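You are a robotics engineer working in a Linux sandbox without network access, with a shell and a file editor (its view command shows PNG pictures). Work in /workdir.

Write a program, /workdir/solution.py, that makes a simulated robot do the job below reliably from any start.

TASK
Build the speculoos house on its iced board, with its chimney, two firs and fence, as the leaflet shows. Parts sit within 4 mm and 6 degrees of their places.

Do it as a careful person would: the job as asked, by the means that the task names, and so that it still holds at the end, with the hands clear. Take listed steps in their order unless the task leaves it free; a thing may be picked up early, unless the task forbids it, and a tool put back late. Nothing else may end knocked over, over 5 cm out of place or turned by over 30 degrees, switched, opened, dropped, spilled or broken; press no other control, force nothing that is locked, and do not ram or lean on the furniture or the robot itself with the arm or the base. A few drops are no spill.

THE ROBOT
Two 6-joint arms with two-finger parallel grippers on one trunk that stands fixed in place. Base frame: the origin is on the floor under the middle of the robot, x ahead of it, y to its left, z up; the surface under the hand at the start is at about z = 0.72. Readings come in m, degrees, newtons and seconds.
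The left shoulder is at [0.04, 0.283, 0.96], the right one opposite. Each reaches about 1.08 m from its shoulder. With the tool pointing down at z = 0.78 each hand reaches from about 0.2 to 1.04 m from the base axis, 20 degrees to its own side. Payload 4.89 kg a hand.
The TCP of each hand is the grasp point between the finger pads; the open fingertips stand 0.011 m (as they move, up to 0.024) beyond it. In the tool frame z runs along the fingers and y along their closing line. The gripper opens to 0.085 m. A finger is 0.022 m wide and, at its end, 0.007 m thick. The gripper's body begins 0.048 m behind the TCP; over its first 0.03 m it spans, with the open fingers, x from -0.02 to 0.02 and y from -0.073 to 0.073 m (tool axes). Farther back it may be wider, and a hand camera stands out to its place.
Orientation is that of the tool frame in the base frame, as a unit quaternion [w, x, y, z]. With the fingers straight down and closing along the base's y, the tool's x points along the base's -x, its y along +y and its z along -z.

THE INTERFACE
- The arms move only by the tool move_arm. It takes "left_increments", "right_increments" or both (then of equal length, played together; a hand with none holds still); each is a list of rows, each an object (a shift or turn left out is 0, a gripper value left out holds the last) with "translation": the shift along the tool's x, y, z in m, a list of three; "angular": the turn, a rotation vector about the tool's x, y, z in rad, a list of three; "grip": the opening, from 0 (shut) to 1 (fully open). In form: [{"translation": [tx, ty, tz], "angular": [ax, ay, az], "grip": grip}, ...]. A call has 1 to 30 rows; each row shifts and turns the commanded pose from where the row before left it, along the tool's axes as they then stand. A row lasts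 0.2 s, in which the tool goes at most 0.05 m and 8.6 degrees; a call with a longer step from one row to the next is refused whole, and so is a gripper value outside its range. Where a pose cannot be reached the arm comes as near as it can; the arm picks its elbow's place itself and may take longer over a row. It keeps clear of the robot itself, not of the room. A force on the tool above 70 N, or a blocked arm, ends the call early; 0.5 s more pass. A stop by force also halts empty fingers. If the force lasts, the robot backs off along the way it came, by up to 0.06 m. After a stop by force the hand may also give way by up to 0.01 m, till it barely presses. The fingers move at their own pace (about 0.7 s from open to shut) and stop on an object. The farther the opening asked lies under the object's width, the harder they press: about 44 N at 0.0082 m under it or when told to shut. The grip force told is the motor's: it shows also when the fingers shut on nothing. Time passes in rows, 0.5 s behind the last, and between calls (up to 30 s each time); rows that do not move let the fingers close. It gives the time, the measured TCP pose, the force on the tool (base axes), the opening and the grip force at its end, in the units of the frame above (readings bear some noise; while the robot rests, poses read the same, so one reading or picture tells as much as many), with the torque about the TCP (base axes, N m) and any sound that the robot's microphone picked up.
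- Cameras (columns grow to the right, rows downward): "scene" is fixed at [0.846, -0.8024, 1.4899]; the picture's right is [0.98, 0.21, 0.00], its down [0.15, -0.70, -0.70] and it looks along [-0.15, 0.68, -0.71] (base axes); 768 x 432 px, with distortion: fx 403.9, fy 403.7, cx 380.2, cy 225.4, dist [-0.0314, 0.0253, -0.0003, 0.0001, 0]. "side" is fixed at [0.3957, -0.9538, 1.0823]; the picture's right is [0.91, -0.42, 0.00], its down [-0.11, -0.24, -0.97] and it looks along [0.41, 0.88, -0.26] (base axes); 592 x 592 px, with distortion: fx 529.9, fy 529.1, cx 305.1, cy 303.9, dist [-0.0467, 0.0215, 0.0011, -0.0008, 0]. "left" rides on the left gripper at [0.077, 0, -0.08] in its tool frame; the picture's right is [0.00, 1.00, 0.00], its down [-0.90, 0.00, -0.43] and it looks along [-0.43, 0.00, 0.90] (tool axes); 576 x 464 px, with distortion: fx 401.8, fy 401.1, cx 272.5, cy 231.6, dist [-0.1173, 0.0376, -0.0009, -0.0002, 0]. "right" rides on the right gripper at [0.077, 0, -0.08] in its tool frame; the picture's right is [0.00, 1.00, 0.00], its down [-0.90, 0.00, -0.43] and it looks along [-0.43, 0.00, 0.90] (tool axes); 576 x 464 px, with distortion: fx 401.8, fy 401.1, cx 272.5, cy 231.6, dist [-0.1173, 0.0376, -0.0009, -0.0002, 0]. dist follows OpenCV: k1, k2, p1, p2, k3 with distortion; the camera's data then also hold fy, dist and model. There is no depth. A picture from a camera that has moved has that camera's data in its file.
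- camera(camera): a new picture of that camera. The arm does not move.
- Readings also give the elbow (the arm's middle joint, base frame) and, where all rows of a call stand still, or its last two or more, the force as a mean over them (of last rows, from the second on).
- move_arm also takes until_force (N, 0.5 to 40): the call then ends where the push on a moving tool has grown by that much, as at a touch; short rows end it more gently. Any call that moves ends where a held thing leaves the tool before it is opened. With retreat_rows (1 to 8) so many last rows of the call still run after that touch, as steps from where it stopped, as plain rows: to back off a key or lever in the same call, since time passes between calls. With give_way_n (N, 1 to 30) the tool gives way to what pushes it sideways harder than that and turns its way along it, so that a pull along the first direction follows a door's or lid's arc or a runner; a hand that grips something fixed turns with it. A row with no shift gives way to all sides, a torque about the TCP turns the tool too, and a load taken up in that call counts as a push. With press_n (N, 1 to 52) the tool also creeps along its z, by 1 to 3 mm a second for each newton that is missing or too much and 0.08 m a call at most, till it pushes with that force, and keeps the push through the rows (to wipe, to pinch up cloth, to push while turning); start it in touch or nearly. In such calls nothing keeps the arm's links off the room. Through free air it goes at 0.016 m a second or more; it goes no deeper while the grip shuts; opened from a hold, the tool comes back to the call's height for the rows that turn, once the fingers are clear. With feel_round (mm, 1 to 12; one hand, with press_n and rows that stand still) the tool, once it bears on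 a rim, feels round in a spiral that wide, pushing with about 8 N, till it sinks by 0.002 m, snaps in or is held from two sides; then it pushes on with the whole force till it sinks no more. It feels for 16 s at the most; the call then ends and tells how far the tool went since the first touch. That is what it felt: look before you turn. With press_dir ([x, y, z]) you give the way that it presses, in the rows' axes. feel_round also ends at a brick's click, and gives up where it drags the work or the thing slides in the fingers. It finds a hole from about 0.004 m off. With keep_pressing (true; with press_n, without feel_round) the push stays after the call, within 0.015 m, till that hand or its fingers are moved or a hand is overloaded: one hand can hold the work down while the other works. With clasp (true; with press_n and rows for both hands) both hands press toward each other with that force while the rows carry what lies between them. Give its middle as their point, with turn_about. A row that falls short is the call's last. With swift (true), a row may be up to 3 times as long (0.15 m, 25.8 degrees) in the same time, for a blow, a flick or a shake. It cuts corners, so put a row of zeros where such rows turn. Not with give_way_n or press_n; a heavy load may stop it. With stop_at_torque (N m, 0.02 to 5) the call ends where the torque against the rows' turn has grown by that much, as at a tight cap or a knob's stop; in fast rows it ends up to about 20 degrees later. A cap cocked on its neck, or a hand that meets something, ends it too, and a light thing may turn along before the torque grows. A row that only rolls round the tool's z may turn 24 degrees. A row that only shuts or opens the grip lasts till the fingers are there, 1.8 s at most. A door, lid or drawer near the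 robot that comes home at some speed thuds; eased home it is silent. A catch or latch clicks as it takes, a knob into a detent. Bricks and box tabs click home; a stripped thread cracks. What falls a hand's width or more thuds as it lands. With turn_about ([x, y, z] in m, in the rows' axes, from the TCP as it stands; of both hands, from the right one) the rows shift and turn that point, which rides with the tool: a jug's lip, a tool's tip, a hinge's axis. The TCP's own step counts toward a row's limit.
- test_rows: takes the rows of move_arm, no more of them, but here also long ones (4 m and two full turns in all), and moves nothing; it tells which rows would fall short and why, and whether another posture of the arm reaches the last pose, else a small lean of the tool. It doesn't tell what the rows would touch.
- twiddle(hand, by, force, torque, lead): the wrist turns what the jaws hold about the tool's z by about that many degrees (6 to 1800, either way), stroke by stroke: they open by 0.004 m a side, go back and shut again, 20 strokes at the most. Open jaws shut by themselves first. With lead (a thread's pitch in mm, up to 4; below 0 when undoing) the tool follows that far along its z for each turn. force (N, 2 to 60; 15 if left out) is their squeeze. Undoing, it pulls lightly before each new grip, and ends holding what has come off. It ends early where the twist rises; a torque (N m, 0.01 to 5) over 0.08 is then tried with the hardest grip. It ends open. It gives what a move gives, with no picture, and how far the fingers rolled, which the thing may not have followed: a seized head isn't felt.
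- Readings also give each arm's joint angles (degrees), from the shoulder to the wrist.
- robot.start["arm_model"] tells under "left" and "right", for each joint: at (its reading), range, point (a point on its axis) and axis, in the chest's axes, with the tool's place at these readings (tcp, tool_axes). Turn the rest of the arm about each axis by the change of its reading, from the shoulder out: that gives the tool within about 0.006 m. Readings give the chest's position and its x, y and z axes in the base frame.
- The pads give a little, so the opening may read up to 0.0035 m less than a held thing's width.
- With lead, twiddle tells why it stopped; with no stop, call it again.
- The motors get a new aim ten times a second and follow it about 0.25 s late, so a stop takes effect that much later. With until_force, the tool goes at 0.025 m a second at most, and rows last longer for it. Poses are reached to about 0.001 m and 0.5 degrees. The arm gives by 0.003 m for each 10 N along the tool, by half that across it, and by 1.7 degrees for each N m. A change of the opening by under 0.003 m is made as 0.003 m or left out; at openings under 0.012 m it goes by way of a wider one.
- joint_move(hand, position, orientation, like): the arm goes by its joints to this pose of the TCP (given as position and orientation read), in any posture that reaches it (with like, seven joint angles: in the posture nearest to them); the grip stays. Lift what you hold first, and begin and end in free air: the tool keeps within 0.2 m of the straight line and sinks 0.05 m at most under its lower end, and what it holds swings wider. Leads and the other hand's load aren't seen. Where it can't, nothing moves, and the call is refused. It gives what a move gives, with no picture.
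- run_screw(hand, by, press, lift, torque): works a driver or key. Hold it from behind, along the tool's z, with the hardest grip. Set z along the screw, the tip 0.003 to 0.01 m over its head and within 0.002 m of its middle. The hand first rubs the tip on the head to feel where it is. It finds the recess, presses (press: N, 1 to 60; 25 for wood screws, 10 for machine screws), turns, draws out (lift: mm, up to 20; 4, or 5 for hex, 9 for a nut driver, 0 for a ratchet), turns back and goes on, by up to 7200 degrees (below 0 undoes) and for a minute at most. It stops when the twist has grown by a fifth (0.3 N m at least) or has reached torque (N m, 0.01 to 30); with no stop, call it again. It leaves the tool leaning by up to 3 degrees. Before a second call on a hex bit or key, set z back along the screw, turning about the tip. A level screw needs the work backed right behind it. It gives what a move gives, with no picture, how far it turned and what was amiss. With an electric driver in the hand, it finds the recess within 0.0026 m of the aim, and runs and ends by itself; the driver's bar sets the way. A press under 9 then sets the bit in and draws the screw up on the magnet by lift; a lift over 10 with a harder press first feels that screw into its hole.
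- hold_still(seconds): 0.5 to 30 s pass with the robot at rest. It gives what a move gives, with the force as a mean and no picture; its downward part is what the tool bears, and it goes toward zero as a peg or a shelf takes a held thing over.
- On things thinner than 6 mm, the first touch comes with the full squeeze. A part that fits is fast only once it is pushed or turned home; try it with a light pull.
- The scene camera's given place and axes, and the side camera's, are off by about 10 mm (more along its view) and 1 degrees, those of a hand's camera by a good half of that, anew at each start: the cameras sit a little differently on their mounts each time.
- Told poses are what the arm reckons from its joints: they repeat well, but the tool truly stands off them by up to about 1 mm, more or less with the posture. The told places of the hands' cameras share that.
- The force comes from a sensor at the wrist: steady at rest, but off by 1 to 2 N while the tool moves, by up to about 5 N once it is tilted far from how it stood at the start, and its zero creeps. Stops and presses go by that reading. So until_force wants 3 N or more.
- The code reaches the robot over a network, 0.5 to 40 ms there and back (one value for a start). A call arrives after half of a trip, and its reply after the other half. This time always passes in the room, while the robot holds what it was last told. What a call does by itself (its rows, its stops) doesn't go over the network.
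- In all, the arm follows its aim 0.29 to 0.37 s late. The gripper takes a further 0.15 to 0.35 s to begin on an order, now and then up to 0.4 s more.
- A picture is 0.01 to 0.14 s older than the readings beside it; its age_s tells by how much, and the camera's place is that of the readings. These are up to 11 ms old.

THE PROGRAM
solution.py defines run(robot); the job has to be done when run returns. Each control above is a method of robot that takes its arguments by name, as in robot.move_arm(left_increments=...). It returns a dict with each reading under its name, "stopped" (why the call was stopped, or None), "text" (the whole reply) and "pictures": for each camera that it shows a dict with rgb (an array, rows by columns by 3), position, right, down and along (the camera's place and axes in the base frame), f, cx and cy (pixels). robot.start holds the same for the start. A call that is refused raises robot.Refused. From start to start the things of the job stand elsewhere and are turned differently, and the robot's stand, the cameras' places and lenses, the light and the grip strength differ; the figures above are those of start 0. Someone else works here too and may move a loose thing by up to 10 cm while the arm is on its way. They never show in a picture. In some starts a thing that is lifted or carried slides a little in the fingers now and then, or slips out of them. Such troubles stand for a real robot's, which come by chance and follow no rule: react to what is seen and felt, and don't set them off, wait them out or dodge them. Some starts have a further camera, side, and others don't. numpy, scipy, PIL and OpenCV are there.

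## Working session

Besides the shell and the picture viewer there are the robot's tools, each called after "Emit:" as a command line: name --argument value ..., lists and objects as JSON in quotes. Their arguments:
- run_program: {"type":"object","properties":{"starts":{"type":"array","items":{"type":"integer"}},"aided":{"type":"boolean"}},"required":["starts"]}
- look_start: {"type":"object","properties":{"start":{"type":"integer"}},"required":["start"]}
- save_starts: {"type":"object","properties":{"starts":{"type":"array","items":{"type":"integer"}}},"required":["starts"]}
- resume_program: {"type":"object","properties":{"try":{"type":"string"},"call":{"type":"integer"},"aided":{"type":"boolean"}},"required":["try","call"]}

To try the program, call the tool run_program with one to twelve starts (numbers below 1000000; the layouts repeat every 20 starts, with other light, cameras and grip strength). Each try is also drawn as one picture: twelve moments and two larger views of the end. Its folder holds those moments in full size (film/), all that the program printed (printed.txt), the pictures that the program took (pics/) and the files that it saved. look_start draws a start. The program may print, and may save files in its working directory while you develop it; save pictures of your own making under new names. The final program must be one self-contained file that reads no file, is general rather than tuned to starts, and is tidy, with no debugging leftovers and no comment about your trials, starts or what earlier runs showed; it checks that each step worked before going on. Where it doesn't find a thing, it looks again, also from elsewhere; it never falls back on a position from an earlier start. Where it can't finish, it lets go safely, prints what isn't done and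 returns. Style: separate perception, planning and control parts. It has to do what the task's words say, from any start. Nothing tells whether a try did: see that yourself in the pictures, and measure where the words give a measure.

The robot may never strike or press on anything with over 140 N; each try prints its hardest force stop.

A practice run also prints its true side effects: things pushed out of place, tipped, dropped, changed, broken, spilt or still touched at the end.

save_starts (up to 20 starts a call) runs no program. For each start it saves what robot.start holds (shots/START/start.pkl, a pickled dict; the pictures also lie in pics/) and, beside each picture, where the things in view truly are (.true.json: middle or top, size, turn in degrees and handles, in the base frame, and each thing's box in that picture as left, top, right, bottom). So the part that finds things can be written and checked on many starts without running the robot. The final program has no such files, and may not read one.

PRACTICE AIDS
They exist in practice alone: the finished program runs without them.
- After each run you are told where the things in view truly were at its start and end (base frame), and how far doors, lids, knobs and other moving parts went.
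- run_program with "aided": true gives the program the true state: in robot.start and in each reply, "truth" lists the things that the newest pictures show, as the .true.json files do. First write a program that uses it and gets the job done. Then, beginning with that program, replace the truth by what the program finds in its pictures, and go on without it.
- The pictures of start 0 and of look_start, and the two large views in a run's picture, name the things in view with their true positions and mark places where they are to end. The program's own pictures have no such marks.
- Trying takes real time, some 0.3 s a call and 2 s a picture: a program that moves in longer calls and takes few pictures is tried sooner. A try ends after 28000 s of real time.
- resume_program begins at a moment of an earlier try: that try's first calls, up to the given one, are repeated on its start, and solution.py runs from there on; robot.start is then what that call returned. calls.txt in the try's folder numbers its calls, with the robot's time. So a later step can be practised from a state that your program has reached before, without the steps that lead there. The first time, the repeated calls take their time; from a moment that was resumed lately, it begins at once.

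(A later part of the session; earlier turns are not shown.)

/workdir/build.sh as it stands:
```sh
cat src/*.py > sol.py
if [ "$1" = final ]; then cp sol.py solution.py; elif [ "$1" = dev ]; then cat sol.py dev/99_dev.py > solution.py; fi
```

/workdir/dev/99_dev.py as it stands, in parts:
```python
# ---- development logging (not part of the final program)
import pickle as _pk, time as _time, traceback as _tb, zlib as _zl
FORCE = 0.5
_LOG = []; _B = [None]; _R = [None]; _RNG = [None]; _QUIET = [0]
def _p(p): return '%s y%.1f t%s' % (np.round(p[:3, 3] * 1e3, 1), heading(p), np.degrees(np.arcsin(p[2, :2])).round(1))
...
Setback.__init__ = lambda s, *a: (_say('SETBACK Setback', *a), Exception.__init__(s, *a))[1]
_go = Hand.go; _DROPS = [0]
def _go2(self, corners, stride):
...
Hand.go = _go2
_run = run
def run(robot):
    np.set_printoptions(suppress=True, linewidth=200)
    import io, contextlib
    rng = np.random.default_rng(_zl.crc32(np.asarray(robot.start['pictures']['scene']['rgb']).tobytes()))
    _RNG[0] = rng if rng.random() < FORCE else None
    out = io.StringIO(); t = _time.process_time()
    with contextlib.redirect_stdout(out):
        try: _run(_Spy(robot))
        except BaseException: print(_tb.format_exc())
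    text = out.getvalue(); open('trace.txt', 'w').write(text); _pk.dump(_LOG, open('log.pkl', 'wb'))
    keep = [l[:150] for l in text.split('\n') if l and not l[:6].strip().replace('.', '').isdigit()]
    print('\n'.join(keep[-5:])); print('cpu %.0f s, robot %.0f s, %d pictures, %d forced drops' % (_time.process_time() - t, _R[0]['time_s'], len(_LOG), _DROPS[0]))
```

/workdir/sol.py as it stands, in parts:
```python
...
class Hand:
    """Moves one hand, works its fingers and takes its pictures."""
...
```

```bash
cd /workdir && cat src/00_head.py src/10_geometry.py src/20_kit.py
```

```text
"""Builds the speculoos house on its iced board, in the order of the leaflet.

The file has five parts: geometry (solids and the drawings of the kit), perception (finding and measuring things
with the hand cameras), planning (reach, clearance, grasps and paths), control (guarded moves and grips) and the job.
Lengths are in metres, except in the drawings, which are in millimetres.
"""
import itertools
from collections import Counter, namedtuple
from contextlib import suppress
from functools import cached_property, lru_cache

import cv2
import numpy as np
from scipy.spatial.transform import Rotation

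MM = 1e-3
UP = np.array([0.0, 0.0, 1.0])
HANDS = ("left", "right")


# ======================================================================================================================
# Geometry
# ======================================================================================================================

def frame(rotation=np.eye(3), position=(0, 0, 0)):
    pose = np.eye(4)
    pose[:3, :3], pose[:3, 3] = rotation, position
    return pose


def shift(vector):
    return frame(position=vector)


def mm(x=0.0, y=0.0, z=0.0):
    """A shift given in millimetres."""
    return shift((x * MM, y * MM, z * MM))


def turn(axis, degrees):
    c, s = np.cos(np.radians(degrees)), np.sin(np.radians(degrees))
    i, j = {"x": (1, 2), "y": (2, 0), "z": (0, 1)}[axis]
    pose = np.eye(4)
    pose[i, i], pose[i, j], pose[j, i], pose[j, j] = c, -s, s, c
    return pose


def inverse(pose):
    return frame(pose[:3, :3].T, -pose[:3, :3].T @ pose[:3, 3])


def apply(pose, points):
    return points @ pose[:3, :3].T + pose[:3, 3]


def twist(step):
    """The pose given by a shift and a rotation vector."""
    return frame(Rotation.from_rotvec(step[3:6]).as_matrix(), step[:3])


def untwist(pose):
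    return np.r_[pose[:3, 3], Rotation.from_matrix(pose[:3, :3]).as_rotvec()]


def apart(a, b):
    """Distance and angle (degrees) between two poses."""
    step = untwist(inverse(a) @ b)
    return np.linalg.norm(step[:3]), np.degrees(np.linalg.norm(step[3:]))


def raised(pose, height):
    return shift(UP * height) @ pose


def heading(pose):
    return np.degrees(np.arctan2(pose[1, 0], pose[0, 0]))


def tilt(pose):
    return np.degrees(np.arccos(min(pose[2, 2], 1.0)))


def levelled(pose, level):
    """A pose stood upright at a height."""
    return shift((*pose[:2, 3], level)) @ turn("z", heading(pose))


def swung(pose, pivot, rotation):
    """A pose turned about a point by a rotation vector, both in the base frame."""
    return shift(pivot) @ twist(np.r_[0, 0, 0, rotation]) @ shift(-pivot) @ pose


def line(start, end, stride):
    """Poses on the straight way to another pose, at most a stride (m) and 8 degrees apart."""
    step = untwist(inverse(start) @ end)
    count = int(np.ceil(max(np.linalg.norm(step[:3]) / stride, np.degrees(np.linalg.norm(step[3:])) / 8, 1) - 1e-6))
    return [start @ twist(step * (i + 1) / count) for i in range(count)]


def unit(vectors):
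    return vectors / (np.linalg.norm(vectors, axis=-1, keepdims=True) + 1e-12)


def mirrored(half):
    """A whole outline from its right half, which runs upward."""
    return list(half) + [(-x, z) for x, z in reversed(half) if x]


def oblong(x0, x1, z0, z1):
    return [(x1, z0), (x1, z1), (x0, z1), (x0, z0)]


def counter_clockwise(drawn):
    """A drawn outline (mm) in metres, running counter-clockwise."""
    outline = np.array(drawn, float) * MM
    following = np.roll(outline, -1, axis=0)
    return outline[::-1] if np.sum(outline[:, 0] * following[:, 1] - outline[:, 1] * following[:, 0]) < 0 else outline


def along_outline(outline, spacing):
    """Points along a closed counter-clockwise outline, with the outward normal at each."""
    points, normals = [], []
    for a, b in zip(outline, np.roll(outline, -1, axis=0)):
        count = max(1, int(round(np.linalg.norm(b - a) / spacing)))
        points.append(a + np.outer((np.arange(count) + 0.5) / count, b - a))
        normals.append(np.tile(unit(np.array([b[1] - a[1], a[0] - b[0]])), (count, 1)))
    return np.concatenate(points), np.concatenate(normals)


def lifted(flat, y):
    """Points of the x-z plane as points in space."""
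    return np.column_stack([flat[:, 0], np.broadcast_to(y, len(flat)), flat[:, 1]])


class Prism:
    """An outline in the x-z plane (mm), drawn out along y, at a place in its body's frame.

    It has a colour only if its edges stand out in pictures.
    """

    def __init__(self, outline, thickness, colour=None, place=np.eye(4)):
        self.outline = outline = counter_clockwise(outline)
        self.half, self.colour, self.place, self.from_body = thickness * MM / 2, colour, place, inverse(place)
        (x0, z0), (x1, z1) = outline.min(0), outline.max(0)
        self.low, self.high = np.array([x0, -self.half, z0]), np.array([x1, self.half, z1])
        self.is_box = len(outline) == 4 and len(np.unique(outline[:, 0])) == len(np.unique(outline[:, 1])) == 2
        if not self.is_box:
            self.cell = 0.25 * MM
            self.origin = outline.min(0) - 4 * MM
            size = np.ceil((outline.max(0) + 4 * MM - self.origin) / self.cell).astype(int) + 1
            mask = np.zeros(size[::-1], np.uint8)
            cv2.fillPoly(mask, [np.round((outline - self.origin) / self.cell * 16).astype(np.int32)], 1, shift=4)
            outer, inner = (cv2.distanceTransform(m, cv2.DIST_L2, cv2.DIST_MASK_PRECISE) for m in (1 - mask, mask))
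            self.field = (outer - inner + mask) * self.cell

    def local_distance(self, points):
        """Signed distance from points in the prism's own frame."""
        if self.is_box:
            beyond = np.maximum(self.low - points, points - self.high)
            return np.linalg.norm(np.maximum(beyond, 0), axis=-1) + np.minimum(beyond.max(-1), 0)
        cells = (points[..., ::2] - self.origin) / self.cell
        kept = np.clip(cells, 0, np.array(self.field.shape[::-1]) - 1)
        index = np.round(kept).astype(int)
        flat = self.field[index[..., 1], index[..., 0]] + np.linalg.norm(cells - kept, axis=-1) * self.cell
        across = np.abs(points[..., 1]) - self.half
        return np.hypot(np.maximum(flat, 0), np.maximum(across, 0)) + np.minimum(np.maximum(flat, across), 0)

    def hides(self, eye, points, margin):
        """Which points (body frame) the prism, grown by a margin, hides from an eye."""
        eye, points = apply(self.from_body, eye), apply(self.from_body, points)
        rays = points - eye
        rays[np.abs(rays) < 1e-9] = 1e-9
        ends = (self.low - margin - eye) / rays, (self.high + margin - eye) / rays
        enter = np.maximum(np.minimum(*ends).max(1), 0)
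        leave = np.minimum(np.maximum(*ends).min(1), 1 - 1.5 * MM / np.linalg.norm(rays, axis=1))
        hit = enter < leave
        if not self.is_box and hit.any():
            steps = enter[hit, None] + (leave - enter)[hit, None] * np.linspace(0.02, 0.98, 20)
            hit[hit] = self.local_distance(eye + rays[hit, None] * steps[..., None]).min(1) < margin + 1e-6
        return hit

    def edges(self, spacing):
        """Points on the edges (body frame), each with the normals of the two faces that meet there."""
        flat, normals = along_outline(self.outline, spacing)
        rows = [(lifted(flat, side * self.half), lifted(normals, 0), np.tile([0.0, side, 0.0], (len(flat), 1)))
                for side in (-1, 1)]
        sides = along_outline(self.outline, 1.0)[1]
        count = max(3, int(round(4 * self.half / spacing)))
        ys = ((np.arange(count) + 0.5) / count * 2 - 1) * self.half * 0.85
        for corner, before, after in zip(self.outline, np.roll(sides, 1, axis=0), sides):
            if before[0] * after[1] - before[1] * after[0] > 0.3:
                rows.append(tuple(lifted(np.tile(v, (count, 1)), y) for v, y in ((corner, ys), (before, 0), (after, 0))))
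        points, first, second = (np.concatenate(column) for column in zip(*rows))
        return apply(self.place, points), first @ self.place[:3, :3].T, second @ self.place[:3, :3].T

    def faces(self, spacing, inset=0.0):
        """Points spread over the faces (body frame), with their normals."""
        def spread(low, high):
            count = max(1, int(round((high - low) / spacing)))
            return low + (np.arange(count) + 0.5) / count * (high - low)
        grid = np.array(list(itertools.product(spread(self.low[0], self.high[0]), spread(self.low[2], self.high[2]))))
        grid = grid[self.local_distance(lifted(grid, 0)) < -min(inset, 0.9 * self.half)]
        rim, normals = along_outline(self.outline, spacing)
        rows = [(lifted(grid, side * self.half), np.tile([0.0, side, 0.0], (len(grid), 1))) for side in (-1, 1)]
        rows += [(lifted(rim, y), lifted(normals, 0)) for y in spread(-self.half, self.half)]
        points, normals = (np.concatenate(column) for column in zip(*rows))
        return apply(self.place, points), normals @ self.place[:3, :3].T


def block(x, y, z, colour=None):
    """A box, given by its three ranges in millimetres."""
    return Prism(oblong(*x, *z), y[1] - y[0], colour, mm(y=(y[0] + y[1]) / 2))


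class Shape:
    """A rigid body: prisms, and flat patches on them.

    A patch is an outline, a colour and a place at which it faces -y. One without colour is a gap in the biscuit's brown.
    """

    def __init__(self, prisms, patches=()):
        self.prisms, self.patches = prisms, patches
        corners = np.concatenate([apply(p.place, lifted(p.outline, side * p.half)) for p in prisms for side in (-1, 1)])
        self.corners, self.low, self.high = corners, corners.min(0), corners.max(0)
        self.middle, self.radius = (self.low + self.high) / 2, np.linalg.norm(self.high - self.low) / 2

    @lru_cache(maxsize=None)
    def hull_points(self, spacing=4 * MM):
        """Points all over the surface, for clearance checks."""
        return np.concatenate([self.corners] + [p.edges(spacing)[0] for p in self.prisms]
                              + [p.faces(2 * spacing)[0] for p in self.prisms])

    def distance(self, points, limit=0.03):
        """The least distance from any of the points (body frame), or the limit."""
        points = points[np.all((points > self.low - limit) & (points < self.high + limit), axis=1)]
        if not len(points):
            return limit
        return min(limit, self.distances(points).min())

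    def distances(self, points):
        return np.min([p.local_distance(apply(p.from_body, points)) for p in self.prisms], axis=0)

    def hides(self, eye, points, margin):
        hidden = np.zeros(len(points), bool)
        for prism in self.prisms:
            hidden |= prism.hides(eye, points, margin)
        return hidden


class Thing:
    """A shape at a pose in the base frame. A part that is built in has a seat: its pose in the board's frame."""

    def __init__(self, kind, pose, shape=None):
        self.kind, self.shape, self.pose, self.seat = kind, shape or SHAPES[kind], pose, None

    @property
    def centre(self):
        return apply(self.pose, self.shape.middle)


# The kit. Upright parts have their origin in the middle of their foot, x along them and z up. A roof half has its
# origin under its middle and x toward its eave. The board and the racks have theirs in the middle of their tops.

NOMINAL_TABLE = 0.72
PLATE = 7.0
PITCH = 42.0
BOARD_HEIGHT, RACK_HEIGHT = 12.0, 9.0
TOP_HEIGHTS = {"board": BOARD_HEIGHT, "wall rack": RACK_HEIGHT, "roof rack": RACK_HEIGHT, "leaflet": 0.0}
KNOB_X, KNOB_WIDTH, KNOB_TOP = 12.0, 24.0, 25.0
HOOK_CORNER = (65.7, 64.3)
FACING_UP = turn("x", -90)
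LEAFLET_FACE = turn("y", 27.8) @ turn("z", -90)


def plate(half_outline, patches):
    """A flat biscuit with the same patches on both faces."""
    both = [(outline, colour, turn("z", angle) @ mm(y=-PLATE / 2)) for outline, colour in patches for angle in (0, 180)]
    return Shape([Prism(mirrored(half_outline), PLATE, "biscuit")], both)


def window(half_width, low, high):
    return oblong(-half_width, half_width, low, high), None


def rails(x, y, half_length, height, groove):
    return [block((x - half_length, x + half_length), (low, low + 5), (0, height))
            for low in (y - groove / 2 - 5, y + groove / 2)]


def board_shape():
    prisms = [block((-160, 160), (-105, 105), (-BOARD_HEIGHT, 0))]
    for x, y, rail, stop in ((0, -12, 33, 61), (0, 68, 33, 61), (62, -78, 36, 37), (-62, -78, 36, 37)):
        prisms += rails(x, y, rail, 11, 8)
        prisms += [block((x + s * (stop + 2.5) - 2.5, x + s * (stop + 2.5) + 2.5), (y - 9, y + 9), (0, 11))
                   for s in (-1, 1)]
    for x, y in FIR_SOCKETS:
        prisms.append(block((x - 22, x + 22), (y - 14, y + 14), (0, 11)))
    ring = np.array([(np.cos(a), np.sin(a)) for a in np.radians(np.arange(0, 360, 30))]) * 6.0
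    sweets = [(ring + (x, y), colour, mm(z=0.6) @ FACING_UP) for x, y, colour in SWEETS]
    return Shape(prisms, [(oblong(-159.8, 159.8, -104.8, 104.8), "white", mm(z=-0.5) @ FACING_UP)] + sweets)


def rack_shape(width, slots):
    prisms = [block((-width / 2, width / 2), (-135, 135), (-RACK_HEIGHT, 0), "wood")]
    for kind, x, y, half_length in slots:
        prisms += rails(x, y, half_length, 14, 10)
    return Shape(prisms)


FIR_SOCKETS = ((118, 30), (-118, 0))
SWEETS = ((3, -34, "red"), (-3, -51, "yellow"), (3, -68, "green"), (-3, -85, "red"))
RACK_SLOTS = {
    "wall rack": (("fence", -46, -100, 34), ("fence", 46, -100, 34), ("side wall", 0, -45, 60), ("side wall", 0, 5, 60),
                  ("door gable", 0, 55, 60), ("window gable", 0, 105, 60)),
    "roof rack": (("forked fir", -55, -50, 20), ("forked fir", -55, 0, 20),
                  ("pointed fir", -55, 50, 20), ("pointed fir", -55, 100, 20)),
}
GABLE = [(58.5, 0), (60, 1.5), (60, 40.5), (76.3, 62.6), (76.5, 66), (71.9, 70.1), HOOK_CORNER, (48.6, 79.7),
         (47, 76.8), (47, 36), (39, 36), (39, 85.3), (37.3, 89.9), (0, 123.5)]
FIR = [(14, 0), (15.5, 1.5), (15.5, 13.6), (32, 15.8), (18, 37.2), (25.6, 37.3), (13, 58.5), (17.7, 58.7)]
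NEEDLES = [([(side * x, z) for x, z in outline], "green") for side in (-1, 1) for outline in (
    [(8, 18.5), (25.3, 18.5), (14, 35), (8, 35)], [(8, 40.3), (20.3, 40.3), (10, 56), (8, 56)])]
DOOR = mirrored([(15, 9), (15, 40), (13.9, 45.7), (10.6, 50.6), (5.7, 53.9), (0, 55)])

SHAPES = {
    "board": board_shape(),
    "wall rack": rack_shape(190, RACK_SLOTS["wall rack"]),
    "roof rack": rack_shape(220, RACK_SLOTS["roof rack"]),
    "leaflet": Shape([Prism([(0, 0), (190, 0), (190, 100), (140, 266)], 420)],
                     [(oblong(-210, 210, 1, 298), "white", LEAFLET_FACE)]),
    "door gable": plate(GABLE, [(DOOR, None), window(8.7, 73.6, 91.6)]),
    "window gable": plate(GABLE, [window(18.6, 24.3, 53.7)]),
    "side wall": plate([(34.5, 0), (36, 2.5), (36, 37), (44, 37), (44, 2.5), (45.5, 0), (56, 0), (56, 77)],
                       [window(18.3, 28, 55.3)]),
    "fence": plate([(34.5, 0), (36, 1.5), (36, 30), (27, 40), (18, 30), (9, 40), (0, 30)], []),
    "forked fir": plate(FIR + [(8, 74), (5.5, 74), (4, 71.5), (4, 35)], NEEDLES),
    "pointed fir": plate([(4, 36.2), (4, 2.5), (5.5, 0)] + FIR + [(0, 88)], NEEDLES),
    "roof": Shape([block((-43.5, 43.5), (-58, 58), (0, PLATE), "biscuit"),
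                   block((KNOB_X - 12, KNOB_X + 12), (-12, 12), (PLATE, KNOB_TOP), "pink")]),
    "chimney": Shape([Prism(mirrored([(0, 14.6), (16.2, 0), (18, 0), (18, 40)]), 22, "biscuit"),
                      block((-18, 18), (-11, 11), (40, 44), "white")]),
}

BASES = ("board", *RACK_SLOTS)
BLOCKS = ("roof", "chimney")

HOUSE = mm(y=28)
ROOF_PLACE = mm(HOOK_CORNER[0], 0, HOOK_CORNER[1]) @ turn("y", PITCH) @ mm(x=-43.5)
STEPS = (
    ("door gable", [mm(y=-12)]),
    ("window gable", [mm(y=68)]),
    ("side wall", [HOUSE @ mm(x=side * 43) @ turn("z", 90) for side in (-1, 1)]),
    ("roof", [HOUSE @ turn("z", angle) @ ROOF_PLACE for angle in (0, 180)]),
    ("chimney", [HOUSE @ mm(z=118.3)]),
    ("forked fir", [mm(x, y) for x, y in FIR_SOCKETS]),
    ("pointed fir", [mm(x, y) @ turn("z", 90) for x, y in FIR_SOCKETS]),
    ("fence", [mm(side * 62, -78) for side in (-1, 1)]),
)
SEATS = dict(STEPS)
PARTS = list(SEATS)
BUILT_OVER_BY = {"door gable": ("side wall",), "window gable": ("side wall",), "side wall": ("roof",),
                 "roof": ("chimney",), "forked fir": ("pointed fir",)}


def seatings(kind, seat):
    """The poses in which a part fills a seat: all but the roof halves fit it either way round."""
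    return [seat @ turn("z", angle) for angle in ((0,) if kind == "roof" else (0, 180))]


# The hand, in the tool's frame.

POINTING_DOWN = turn("y", 180)
CAMERA_MOUNT = frame(np.array([[0, 1, 0], [-0.9026, 0, -0.4305], [-0.4305, 0, 0.9026]]).T, (0.077, 0, -0.08))
FULL_OPENING = 85.0
PAD_DEPTH = 12.0


def finger_reach(opening):
    """How far the fingertips stand beyond the TCP at an opening (both mm)."""
    return 24.3 - 13.3 * (max(opening - 15, 0) / 70) ** 2.3


@lru_cache(maxsize=None)
def hand_shape(opening):
    """The gripper with its camera at an opening (mm)."""
    inner, tip = opening / 2, finger_reach(opening)
    knuckle_y, knuckle_z = np.interp(opening, (7, 25, 85), (63, 66, 69)), np.interp(opening, (7, 25, 85), (-67, -71, -88))
    finger = [(inner + 6, tip - 6), (inner + 13.5, tip - 6), (inner + 13.5, tip - 38), (inner + 6, tip - 38)]
    link = [(inner, tip - 38), (inner + 15, tip - 39), (inner + 30, tip - 45), (knuckle_y, knuckle_z + 3),
            (knuckle_y - 2, knuckle_z - 7), (40, -90), (5, -82), (6, -65)]
    pad = [(11, tip - 38), (11, tip - 4), (9.5, tip - 1.2), (7, tip)]
    prisms = [Prism(mirrored([(43, -100), (43, -78), (22, -48)]), 40, None, turn("z", 90)),
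              block((-55, -30), (-19, 19), (-123, -83)),
              Prism([(63, -93), (83, -83), (98, -107), (77, -116), (36, -128), (36, -114), (68, -103)], 30),
              Prism([(39 * np.cos(a), 39 * np.sin(a)) for a in np.radians(np.arange(0, 360, 30))], 110, None,
                    mm(z=-155) @ turn("x", 90))]
    for side in (90, -90):
        prisms += [Prism(finger, 15, None, turn("z", side)), Prism(link, 32, None, turn("z", side)),
                   Prism(mirrored(pad), 7, None, mm(y=np.sign(side) * (inner + 3.5)))]
    return Shape(prisms)
```

```bash
cd /workdir && cat src/30_views.py src/35_fit.py src/40_search.py; cat sm.py
```

```text
# ======================================================================================================================
# Perception
# ======================================================================================================================

COLOURS = ("other", "table", "white", "biscuit", "wood", "pink", "red", "yellow", "green")
TABLE_TINT = np.exp([-0.2, 0.0, 0.137])


def classify(rgb):
    """The index in COLOURS for each pixel of a white-balanced picture."""
    hue, saturation, value = cv2.split(cv2.cvtColor(rgb, cv2.COLOR_RGB2HSV))
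    hue = (hue + 60) % 360 - 60
    browner = 27 + 5.5 * saturation - np.clip((70 - value) / 8, 0, 5)
    lit = value > 28
    rules = {
        "table": (hue > 180) & (hue < 213) & (saturation > 0.17) & (value > 45),
        "white": (saturation < 0.15) & (value > 70),
        "biscuit": (hue > 14) & (hue < browner) & (saturation > 0.4) & lit,
        "wood": (hue >= browner) & (hue < 39.5) & (saturation > 0.25) & lit,
        "pink": (hue > -35) & (hue < 12) & (saturation >= 0.15) & (saturation < 0.36) & (value > 60),
        "red": (hue > -25) & (hue < 12) & (saturation >= 0.36) & lit,
        "yellow": (hue >= 39.5) & (hue < 60) & (saturation > 0.4) & lit,
        "green": (hue > 75) & (hue < 165) & (saturation > 0.35) & lit,
    }
    return np.select(list(rules.values()), [COLOURS.index(name) for name in rules]).astype(np.uint8)


def pick_pixels(image, pixels, interpolation=cv2.INTER_NEAREST):
    """The picture's values at a two-dimensional array of pixel positions."""
    return cv2.remap(image, pixels.astype(np.float32), None, interpolation, borderMode=cv2.BORDER_REPLICATE)


class Camera:
    """What is learnt about a hand camera: its colour cast, and how it sits on its mount."""

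    def __init__(self):
        self.cast, self.mount = None, np.eye(4)

    def balanced(self, rgb):
        """A picture without the cast, which is told once from the table's colour."""
        rgb = rgb.astype(np.float32)
        if self.cast is None:
            pixels = cv2.blur(rgb, (5, 5)).reshape(-1, 3) + 1
            tints = pixels / pixels[:, 1:2]
            blueness = np.log(tints[:, 2] / tints[:, 0])
            table = (blueness > 0.12) & (blueness < 0.6) & (pixels[:, 1] > 60)
            if table.mean() < 0.1:
                return rgb
            self.cast = (np.median(tints[table], axis=0) / TABLE_TINT).astype(np.float32)
        return rgb / self.cast


class View:
    """A picture of a hand camera, with the pose and the opening (mm) of the hand that took it."""

    def __init__(self, picture, camera, tool, opening):
        self.camera, self.tool = camera, tool
        self.rgb = camera.balanced(np.asarray(picture["rgb"]))
        self.labels = classify(cv2.GaussianBlur(self.rgb, (0, 0), 0.6))
        axes = np.column_stack([picture[name] for name in ("right", "down", "along")])
        self.told = frame(Rotation.from_matrix(axes).as_matrix(), picture["position"])
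        self.focal = np.array([picture["f"], picture.get("fy", picture["f"])])
        self.centre, self.distortion = np.array([picture["cx"], picture["cy"]]), picture.get("dist", np.zeros(5))
        self.hand = hand_shape(round(opening))

    @property
    def pose(self):
        return self.told @ self.camera.mount

    def project(self, points, pose=None):
        """Pixel positions of points in the base frame; far outside for those that the lens does not take in."""
        local = apply(inverse(self.pose if pose is None else pose), points)
        x, y = np.moveaxis(local[..., :2] / np.maximum(local[..., 2:], 1e-4), -1, 0)
        k1, k2, p1, p2, k3 = self.distortion
        square = np.minimum(x * x + y * y, 1.5)
        radial = 1 + square * (k1 + square * (k2 + square * k3))
        bent = (x * radial + 2 * p1 * x * y + p2 * (square + 2 * x * x),
                y * radial + 2 * p2 * x * y + p1 * (square + 2 * y * y))
        return np.stack(bent, axis=-1) * self.focal + self.centre

    @cached_property
    def free(self):
        """A mask of the pixels that show neither the picture's rim nor the hand itself."""
        mask = np.zeros(self.labels.shape, np.uint8)
        mask[3:-3, 3:-3] = 1
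        for prism in self.hand.prisms[-6:]:
            outline = np.concatenate([prism.outline, along_outline(prism.outline, 3 * MM)[0]])
            points = np.concatenate([lifted(outline, side * prism.half) for side in (-1, 1)])
            pixels = self.project(apply(self.tool @ prism.place, points))
            cv2.fillConvexPoly(mask, cv2.convexHull(np.clip(pixels, -3000, 3000).astype(np.int32)), 0)
        return cv2.erode(mask, np.ones((9, 9), np.uint8))

    def unhidden(self, points, things, own=None):
        """Which points lie in the picture with nothing in front of them. A point's own thing hides it only sharply."""
        if not len(points):
            return np.zeros(0, bool)
        shown = pick_pixels(self.free, self.project(points)[None])[0] > 0
        eye = self.pose[:3, 3]
        for thing in things:
            if shown.any():
                to_body = inverse(thing.pose)
                margin = -0.4 * MM if thing is own else 1.0 * MM
                shown[shown] = ~thing.shape.hides(apply(to_body, eye), apply(to_body, points[shown]), margin)
        return shown

    def backed_by(self, points, things, margin):
        """Which points show in front of one of the things, or within a margin of that."""
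        eye, backed = self.pose[:3, 3], np.zeros(len(points), bool)
        for thing in things:
            to_body = inverse(thing.pose)
            backed |= thing.shape.hides(apply(to_body, eye), apply(to_body, eye + 3 * (points - eye)), margin)
        return backed


Contours = namedtuple("Contours", "points first second colours flat groups")
Matches = namedtuple("Matches", "points pixels normals weights rim scale expected")


class Fit(namedtuple("Fit", "pose count expected")):
    """A measured pose, with the number of edge points that agree with it and the number that should."""

    @property
    def share(self):
        return self.count / max(self.expected, 1)

    @property
    def is_convincing(self):
        return self.share >= 0.55 and self.count >= 25


@lru_cache(maxsize=None)
def contours(kind):
    """The edges by which a kind of thing is measured: those of its prisms, and the rims of its patches."""
    shape = SHAPES[kind]
    spacing = np.clip(np.linalg.norm(shape.high - shape.low) / 70, 1.5 * MM, 5 * MM)
    rows = [prism.edges(spacing) + (prism.colour, False) for prism in shape.prisms if prism.colour]
    for outline, colour, place in shape.patches:
        flat, outward = along_outline(counter_clockwise(outline), min(spacing, 3 * MM))
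        rows.append((apply(place, lifted(flat, 0)), np.tile(-place[:3, 1], (len(flat), 1)),
                     lifted(outward if colour else -outward, 0) @ place[:3, :3].T, colour or "biscuit", True))
    points, first, second, colours, flat = zip(*rows)
    counts = [len(p) for p in points]
    points, first, second = (np.concatenate(column) for column in (points, first, second))
    colours, flat = np.repeat([COLOURS.index(c) for c in colours], counts), np.repeat(flat, counts)
    alike = np.column_stack([np.repeat(range(len(counts)), counts), np.round(np.c_[first, second], 2) * ~flat[:, None]])
    return Contours(points, first, second, colours, flat, np.unique(alike + 0.0, axis=0, return_inverse=True)[1].ravel())


def step_response(profiles, lengths, middle, window):
    """For each offset within the window: the mean of a profile before it, less the mean behind it."""
    sums = np.cumsum(np.pad(profiles, ((0, 0), (1, 0))), axis=1)
    at = np.tile(np.arange(middle - window, middle + window + 1), (len(profiles), 1))
    before, here, behind = (np.take_along_axis(sums, at + side * lengths[:, None], axis=1) for side in (-1, 0, 1))
    return (2 * here - before - behind) / lengths[:, None]


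def sharpen(view, pixels, normals):
    """Edge positions to a fraction of a pixel, and the contrast at each."""
    offsets = np.arange(-3.5, 3.6, 0.5)
    colours = pick_pixels(view.rgb, pixels[:, None] + normals[:, None] * offsets[:, None], cv2.INTER_LINEAR)
    change = colours[:, -4:].mean(1) - colours[:, :4].mean(1)
    slopes = np.einsum("nkc,nc->nk", colours[:, 2:] - colours[:, :-2], unit(change))
    slopes = np.maximum(slopes - 0.35 * slopes.max(1, keepdims=True), 0) + 1e-6
    return pixels + normals * (slopes @ offsets[1:-1] / slopes.sum(1))[:, None], np.linalg.norm(change, axis=1)


def match_edges(view, thing, others, slack):
    """Looks across each visible edge of a thing, as far as the slack, for the place where its colour ends.

    Where there is biscuit on both sides of an edge, only the shading changes, and only a short slack will do.
    """
    edges = contours(thing.kind)
    toward = apply(inverse(thing.pose), view.pose[:3, 3]) - edges.points
    first, second = (np.sum(normals * unit(toward), axis=1) for normals in (edges.first, edges.second))
    crease = ~edges.flat & (first > 0.1) & (second > 0.1)
    used = np.where(edges.flat, first > 0.3, ((first > 0) != (second > 0)) & (np.maximum(first, second) > 0.1)) | crease
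    within_face = edges.points - MM * np.where((first > second)[:, None], edges.second, edges.first) * ~edges.flat[:, None]
    used[used] = view.unhidden(apply(thing.pose, edges.points[used]), [thing] + others, thing)
    used[used] = view.unhidden(apply(thing.pose, within_face[used]), [thing], thing)
    outward = edges.second + edges.first * ~edges.flat[:, None]
    rim = used & ~edges.flat & ~crease & (edges.colours == COLOURS.index("biscuit"))
    if rim.any():
        beside = apply(thing.pose, edges.points[rim] + MM * outward[rim])
        crease[rim] = view.backed_by(beside, [t for t in [thing] + others if t.kind in PARTS], 0)
    used &= ~crease | (slack < 2.1 * MM)
    if used.sum() < 4:
        return None
    points, first, second, colours, flat, groups = (column[used] for column in edges)
    crease, scale = crease[used], view.focal[0] / np.linalg.norm(toward[used], axis=1)
    pixels, ahead, outside = (view.project(apply(thing.pose, points + MM * step))
                              for step in (0, unit(np.cross(first, second)), outward[used]))
    normals = unit(ahead - pixels)[:, ::-1] * (1, -1)
    normals *= np.sign(np.sum((outside - pixels) * normals, axis=1) + 1e-9)[:, None]

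    window = int(np.clip(slack * np.median(scale), 3, 60))
    lengths = np.clip(3 * MM * scale, 3, 10).astype(int)
    lines = pixels[:, None] + normals[:, None] * (np.arange(-window - 10, window + 10) + 0.5)[:, None]
    own = pick_pixels(view.labels, lines) == colours[:, None]
    response = step_response(own.astype(float), lengths, window + 10, window)
    shading = step_response(pick_pixels(view.rgb, lines)[..., 0] / 12, np.full(len(own), 3), window + 10, window)
    within = own[:, 8:-8].mean(1) > 0.9
    response[crease] = np.abs(shading[crease]) * within[crease, None]
    best = np.argmax(response - 0.3 * np.linspace(-1, 1, 2 * window + 1) ** 2, axis=1)
    found = response[np.arange(len(best)), best] > 0.6
    places, contrast = sharpen(view, pixels + normals * (best - window)[:, None], normals)
    clear = pick_pixels(view.free, places[None])[0] > 0
    found &= clear
    shared_error = np.sqrt(1 + np.bincount(groups, found)[groups] / 6)
    weights = np.where(crease, 0.7, 1.0) / (0.4 + 8 / (contrast + 1)) / shared_error
    return Matches(apply(thing.pose, points[found]), places[found], normals[found], weights[found], ~crease[found],
                   scale[found], found.sum() + np.sum(~found & ~crease & ~within & clear))


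def fit(things, views, others, spread, slack, axes=None, calibrate=False):
    """The pose of the first of some things, moved as one, at which their edges meet those in the views.

    The spread tells how far they may be from their present poses along and about the axes (mm, degrees), which are the
    first thing's unless given, and the slack how far their edges are looked for. The unknowns are that step, the
    pixels by which blur swells an outline and, with calibrate, the camera's mount.
    """
    spread = np.r_[np.array(spread[:3]) * MM, np.radians(spread[3:]), 0.5]
    if calibrate:
        spread = np.r_[spread, [6 * MM] * 3, np.radians([1.0] * 3)]
    axes, step = things[0].pose if axes is None else axes, np.zeros(len(spread))

    def motion(at):
        return axes @ twist(at[:6]) @ inverse(axes)

    def misses(at):
        since = motion(at) @ inverse(matched_at)
        return np.concatenate([
            np.sum((view.project(apply(since, m.points), view.told @ twist(at[7:]) if calibrate else None) - m.pixels)
                   * m.normals, axis=1) + at[6] * m.rim for view, m in pairs])

    for reach in (slack, slack, max(slack / 2, 2 * MM), max(slack / 4, 2 * MM), 1.5 * MM, 1.2 * MM):
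        matched_at = motion(step)
        trials = [Thing(thing.kind, matched_at @ thing.pose) for thing in things]
        pairs = [(view, match_edges(view, trial, others + [t for t in trials if t is not trial], reach))
                 for view in views for trial in trials]
        pairs = [(view, m) for view, m in pairs if m]
        expected = sum(m.expected for _, m in pairs)
        if sum(len(m.points) for _, m in pairs) < 8:
            return Fit(things[0].pose, 0, expected)
        weights = np.concatenate([m.weights for _, m in pairs])
        base = misses(step)
        slopes = np.column_stack([(misses(step + 1e-5 * axis) - base) / 1e-5 for axis in np.eye(len(step))]) * spread
        change = np.zeros(len(step))
        for scale in np.geomspace(max(np.percentile(np.abs(base), 95), 0.7), 0.7, 8):
            trust = weights ** 2 / (1 + ((base + slopes @ change) / scale) ** 2)
            change = -np.linalg.solve(slopes.T @ (slopes * trust[:, None]) + np.eye(len(step)),
                                      slopes.T @ (base * trust) + step / spread)
        step = step + change * spread
        if calibrate:
            views[0].camera.mount = twist(step[7:])
    near = np.concatenate([m.scale for _, m in pairs]) * (0.4 if len(views) == 1 else 0.8) * MM
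    agreeing = np.abs(misses(step)) < np.maximum(near, 1.5 if len(views) == 1 else 2.0)
    return Fit(motion(step) @ things[0].pose, int(agreeing.sum()), expected)


def silhouette(outline, height, colours, inset, around=None):
    """Template groups for a flat outline (mm) at a height: its colours just within it, and not just outside it."""
    outline = counter_clockwise(outline)
    girth = np.linalg.norm(outline - np.roll(outline, 1, axis=0), axis=1).sum()
    rim, outward = along_outline(outline, girth / 40)
    return [(rim - outward * inset * MM, height, colours, 1.0),
            (rim + outward * inset * MM, height, around or colours, -1.0)]


@lru_cache(maxsize=None)
def template(kind):
    """How a thing looks from above: groups of (points, height in mm, colours, weight). Below 0, the colours are barred."""
    shape = SHAPES[kind]
    footprint = oblong(*(shape.low[0] / MM, shape.high[0] / MM, shape.low[1] / MM, shape.high[1] / MM))
    if kind == "board":
        sweets = [(np.array([(x, y)]) * MM, 0, (colour,), 0.12) for x, y, colour in SWEETS]
        return silhouette(footprint, 0, ("white",), 7) + sweets
    if kind in RACK_SLOTS:
        tops = [(np.array([(x + dx, y) for dx in (-6, 6)]) * MM, SHAPES[part].high[2] / MM - 12, ("biscuit", "green"), 0.15)
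                for part, x, y, _ in RACK_SLOTS[kind]]
        return silhouette(footprint, 0, ("wood", "biscuit"), 7, ("wood",)) + tops
    if kind == "roof":
        knob = silhouette(oblong(KNOB_X - 12, KNOB_X + 12, -12, 12), KNOB_TOP, ("pink",), 5)
        return silhouette(footprint, PLATE, ("biscuit",), 5) + [(points[::3], *rest) for points, *rest in knob]
    if kind == "chimney":
        return silhouette(footprint, 44, ("white",), 4) + [(np.zeros((1, 2)), 20, ("biscuit", "white"), 0.3)]

    def leaflet_row(up, across, weight):
        points = apply(LEAFLET_FACE, np.array([(x, 0, up) for x in across]) * MM)
        return points[:, :2], points[0, 2] / MM, ("white",), weight
    groups = [leaflet_row(-10, range(-200, 201, 25), -1.0)]
    for up in (10, 60, 110):
        groups += [leaflet_row(up, range(-200, 201, 25), 0.5), leaflet_row(up, (-222, 222), -0.3)]
    return groups


class Map:
    """A grid over a stretch of the table, on which the views are read at any height."""

    def __init__(self, views, low, high, cell):
        self.views, self.low, self.cell = views, np.array(low), cell
        self.grid = np.stack(np.meshgrid(*(np.arange(a, b, cell) for a, b in zip(low, high))), axis=-1)

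    def evidence(self, height, colours):
        """From 1, where all views show one of the colours at that height, to -1, where none does; 0 where unseen."""
        points = np.dstack([self.grid, np.full(self.grid.shape[:2], height)])
        total, seen = np.zeros((2,) + self.grid.shape[:2], np.float32)
        for view in self.views:
            pixels = view.project(points)
            free = pick_pixels(view.free, pixels)
            total += free * (2.0 * np.isin(pick_pixels(view.labels, pixels), [COLOURS.index(c) for c in colours]) - 1)
            seen += free
        return total / np.maximum(seen, 1)


def search(kind, views, low, high, height, yaws=None, count=3):
    """The most likely poses of a thing at a height between two corners, as (score, pose)."""
    groups = template(kind)
    radius = max(np.linalg.norm(points, axis=1).max() for points, *_ in groups)
    cell = float(np.clip(radius / 25, 2 * MM, 5 * MM))
    margin = int(radius / cell) + 2
    area = Map(views, np.array(low) - margin * cell, np.array(high) + margin * cell, cell)
    layers = [area.evidence(height + z * MM, colours) * (weight / len(points)) for points, z, colours, weight in groups]
    rows, columns = np.array(area.grid.shape[:2]) - 2 * margin
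    best, best_yaw = np.full((2, rows, columns), -np.inf, np.float32)
    for yaw in np.arange(0, 360, np.clip(np.degrees(2 * cell / radius), 4, 10)) if yaws is None else yaws:
        score = np.zeros((rows, columns), np.float32)
        for layer, (points, *_) in zip(layers, groups):
            for x, y in np.round(points @ turn("z", yaw)[:2, :2].T / cell).astype(int) + margin:
                score += layer[y:y + rows, x:x + columns]
        best_yaw[score > best] = yaw
        best = np.maximum(best, score)
    found = []
    for _ in range(count):
        y, x = np.unravel_index(np.argmax(best), best.shape)
        pose = shift((*area.grid[y + margin, x + margin], height)) @ turn("z", best_yaw[y, x])
        found.append((best[y, x] / sum(abs(weight) for *_, weight in groups), pose))
        cv2.circle(best, (int(x), int(y)), int(0.6 * radius / cell), -9.0, -1)
    return found


def covered(view, things, margin):
    """A mask of the pixels that the things cover, grown by a margin."""
    mask = np.zeros(view.labels.shape, np.uint8)
    for thing in things:
        own = np.zeros_like(mask)
        for prism in thing.shape.prisms:
            front, back = (np.clip(view.project(apply(thing.pose @ prism.place, lifted(prism.outline, side * prism.half))),
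                                   -3000, 3000).astype(np.int32) for side in (-1, 1))
            sides = np.stack([front, np.roll(front, 1, axis=0), np.roll(back, 1, axis=0), back], axis=1)
            for face in [front, back, *sides]:
                cv2.fillPoly(own, [face], 1)
        reach = int(min(margin * view.focal[0] / np.linalg.norm(view.pose[:3, 3] - thing.centre), 12))
        mask |= cv2.dilate(own, np.ones((2 * reach + 1, 2 * reach + 1), np.uint8))
    return mask > 0


def unexplained(view, kind, others):
    """For each pixel: 1 if it looks like a kind of part and no other thing accounts for it, below 0 if it does not."""
    brown = np.isin(view.labels, [COLOURS.index(c) for c in ("biscuit", "green")]).astype(np.uint8)
    brown = cv2.morphologyEx(cv2.morphologyEx(brown, cv2.MORPH_CLOSE, np.ones((5, 5))), cv2.MORPH_OPEN, np.ones((3, 3)))
    extra = view.labels == COLOURS.index({"roof": "pink", "chimney": "white"}.get(kind, "yellow"))
    size = 2 * int(14 * MM * view.focal[0] / (view.pose[2, 3] - NOMINAL_TABLE)) + 1
    enclosed = cv2.morphologyEx(brown, cv2.MORPH_CLOSE, np.ones((2 * size, 2 * size))) > 0
    worth = np.where(brown > 0, 1.0, np.where(extra & (enclosed | (kind in BLOCKS)), 0.0, -1.0))
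    taken = covered(view, [t for t in others if t.kind in PARTS + ["leaflet", "cloth"]], 2 * MM)
    return (np.where(taken, np.minimum(worth, 0.15), worth) * view.free).astype(np.float32)


def search_any_way_up(kind, views, others, middle, reach, table, count=6):
    """The poses in which a part best covers the biscuit that is not accounted for, within reach of a point.

    Random poses around the likeliest points are bettered by random steps that grow ever smaller.
    """
    shape, random = SHAPES[kind], np.random.default_rng(0)
    faces = [prism.faces(shape.radius / 7) for prism in shape.prisms]
    points, normals = (np.concatenate(column) for column in zip(*faces))
    points, corners = points - shape.middle, shape.corners - shape.middle
    maps = [unexplained(view, kind, others) for view in views]

    def blurred(blur):
        return [cv2.GaussianBlur(image, (0, 0), blur * view.focal[0] / (view.pose[2, 3] - table))
                for view, image in zip(views, maps)]

    def worth(images, turns, centres):
        matrices = Rotation.from_quat(turns).as_matrix()
        placed, total = points @ matrices.transpose(0, 2, 1) + centres[:, None], 0
        for view, image in zip(views, images):
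            facing = np.einsum("nji,nj->ni", matrices, unit(view.pose[:3, 3] - centres)) @ normals.T
            total = total + np.sum(pick_pixels(image, view.project(placed), cv2.INTER_LINEAR) * np.maximum(facing, 0), 1)
        sunk = table - centres[:, 2] - (matrices[:, 2] @ corners.T).min(1)
        return total / len(points) - 20 * np.maximum(sunk, 0)

    ranges = [np.arange(c - reach, c + reach, 6 * MM) for c in middle[:2]] + [table + np.arange(4, 160, 6) * MM]
    cells = np.stack(np.meshgrid(*ranges), axis=-1).reshape(len(ranges[1]), -1, 3)
    likely = np.mean([pick_pixels(image, view.project(cells)) for view, image in zip(views, blurred(4 * MM))], axis=0)
    chances = np.maximum(likely.ravel() - 0.5 * max(likely.max(), 0.2), 0)
    if not chances.any():
        return []
    centres = cells.reshape(-1, 3)[random.choice(len(chances), 3000, p=chances / chances.sum())]
    lying = Rotation.from_euler("xz", np.c_[random.choice([0, 90, 90], 1500), random.uniform(0, 360, 1500)], degrees=True)
    turns = np.r_[lying.as_quat(), unit(random.normal(size=(1500, 4)))]
    for stride, kept, trials in ((8, 240, 12), (6, 120, 24), (4, 60, 40), (2.5, 40, 40), (1.5, 30, 40)):
        images = blurred(stride * MM / 2)
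        scores = worth(images, turns, centres)
        best = np.argsort(-scores)[:kept]
        turns, centres, scores = turns[best], centres[best], scores[best]
        for _ in range(3):
            steps = random.normal(size=(kept * trials, 6)) * random.uniform(0.2, 1, (kept * trials, 1)) * stride * MM
            turned = Rotation.from_rotvec(steps[:, 3:] * 2 / shape.radius) * Rotation.from_quat(turns.repeat(trials, 0))
            turned, moved = turned.as_quat(), centres.repeat(trials, 0) + steps[:, :3]
            tried = worth(images, turned, moved)
            pick = np.argmax(tried.reshape(kept, trials), axis=1) + trials * np.arange(kept)
            better = tried[pick] > scores
            turns[better], centres[better], scores[better] = turned[pick][better], moved[pick][better], tried[pick][better]
    found = []
    for index in np.argsort(-scores):
        pose = frame(Rotation.from_quat(turns[index]).as_matrix(), centres[index]) @ shift(-shape.middle)
        if all(min(apart(pose, same)[1] for same in seatings(kind, other)) > 12 for other in found):
            found.append(pose)
    return found[:count]
# compact per-part summary of traces:  python3 sm.py 013 [starts...]
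import sys,glob,re
for d in sorted(glob.glob(f'/workdir/runs/{sys.argv[1]}_*')):
    if sys.argv[2:] and d.split('start')[-1] not in sys.argv[2:]: continue
    out=[]; cur=''
    for l in open(d+'/trace.txt'):
        if ' TAKE ' in l:
            out.append(cur)
            m=re.search(r'TAKE (.*?) (left|right).*spot \[(.*?)\] lean (\d+)',l)
            cur='%s %s%s:'%(m[1][:4].strip(),m[2][0],m[4] if m[4]!='0' else '')
        elif ' grip ' in l: cur+=' %dN'%float(l.split()[-2])
        elif ' felt ' in l: cur+=' %.0f'%(float(re.search(r'off \[(.*?)\]',l)[1].split()[2])-3)
        elif 'PUT BACK' in l: cur+=' BACK'
        elif 'SETBACK' in l: cur+=' !'+('STUCK ' if 'STUCK' in l else '')+' '.join(l.split()[-3:])
        elif ' NOTE ' in l: cur+=' '+l.split(' NOTE ')[1].split('#')[0].strip()
        elif 'left the tool' in l: cur+=' DROP'
        elif 'Traceback' in l: cur+=' CRASH'
    print('==',d.split('start')[-1],'|'.join(out+[cur]).replace(' -0',' 0'))
```

```bash
cd /workdir && python3 - <<'E'
s=open('dev/99_dev.py').read()
a=s.index("_go = Hand.go; _DROPS"); b=s.index("_run = run")
s=s[:a]+s[b:]
s=s.replace("FORCE = 0.5\n","").replace("; _RNG = [None]","").replace(", zlib as _zl","")
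s=s.replace("    rng = np.random.default_rng(_zl.crc32(np.asarray(robot.start['pictures']['scene']['rgb']).tobytes()))\n    _RNG[0] = rng if rng.random() < FORCE else None\n","")
s=s.replace(", %d pictures, %d forced drops'",", %d pictures'").replace(", len(_LOG), _DROPS[0]))",", len(_LOG)))")
open('dev/99_dev.py','w').write(s)
E
grep -n "FORCE\|_RNG\|_DROPS" dev/99_dev.py; sh build.sh dev && python3 -c "import solution" && tail -12 dev/99_dev.py
```

```text
Setback.__init__ = lambda s, *a: (_say('SETBACK Setback', *a), Exception.__init__(s, *a))[1]
_run = run
def run(robot):
    np.set_printoptions(suppress=True, linewidth=200)
    import io, contextlib
    out = io.StringIO(); t = _time.process_time()
    with contextlib.redirect_stdout(out):
        try: _run(_Spy(robot))
        except BaseException: print(_tb.format_exc())
    text = out.getvalue(); open('trace.txt', 'w').write(text); _pk.dump(_LOG, open('log.pkl', 'wb'))
    keep = [l[:150] for l in text.split('\n') if l and not l[:6].strip().replace('.', '').isdigit()]
    print('\n'.join(keep[-5:])); print('cpu %.0f s, robot %.0f s, %d pictures' % (_time.process_time() - t, _R[0]['time_s'], len(_LOG)))
```

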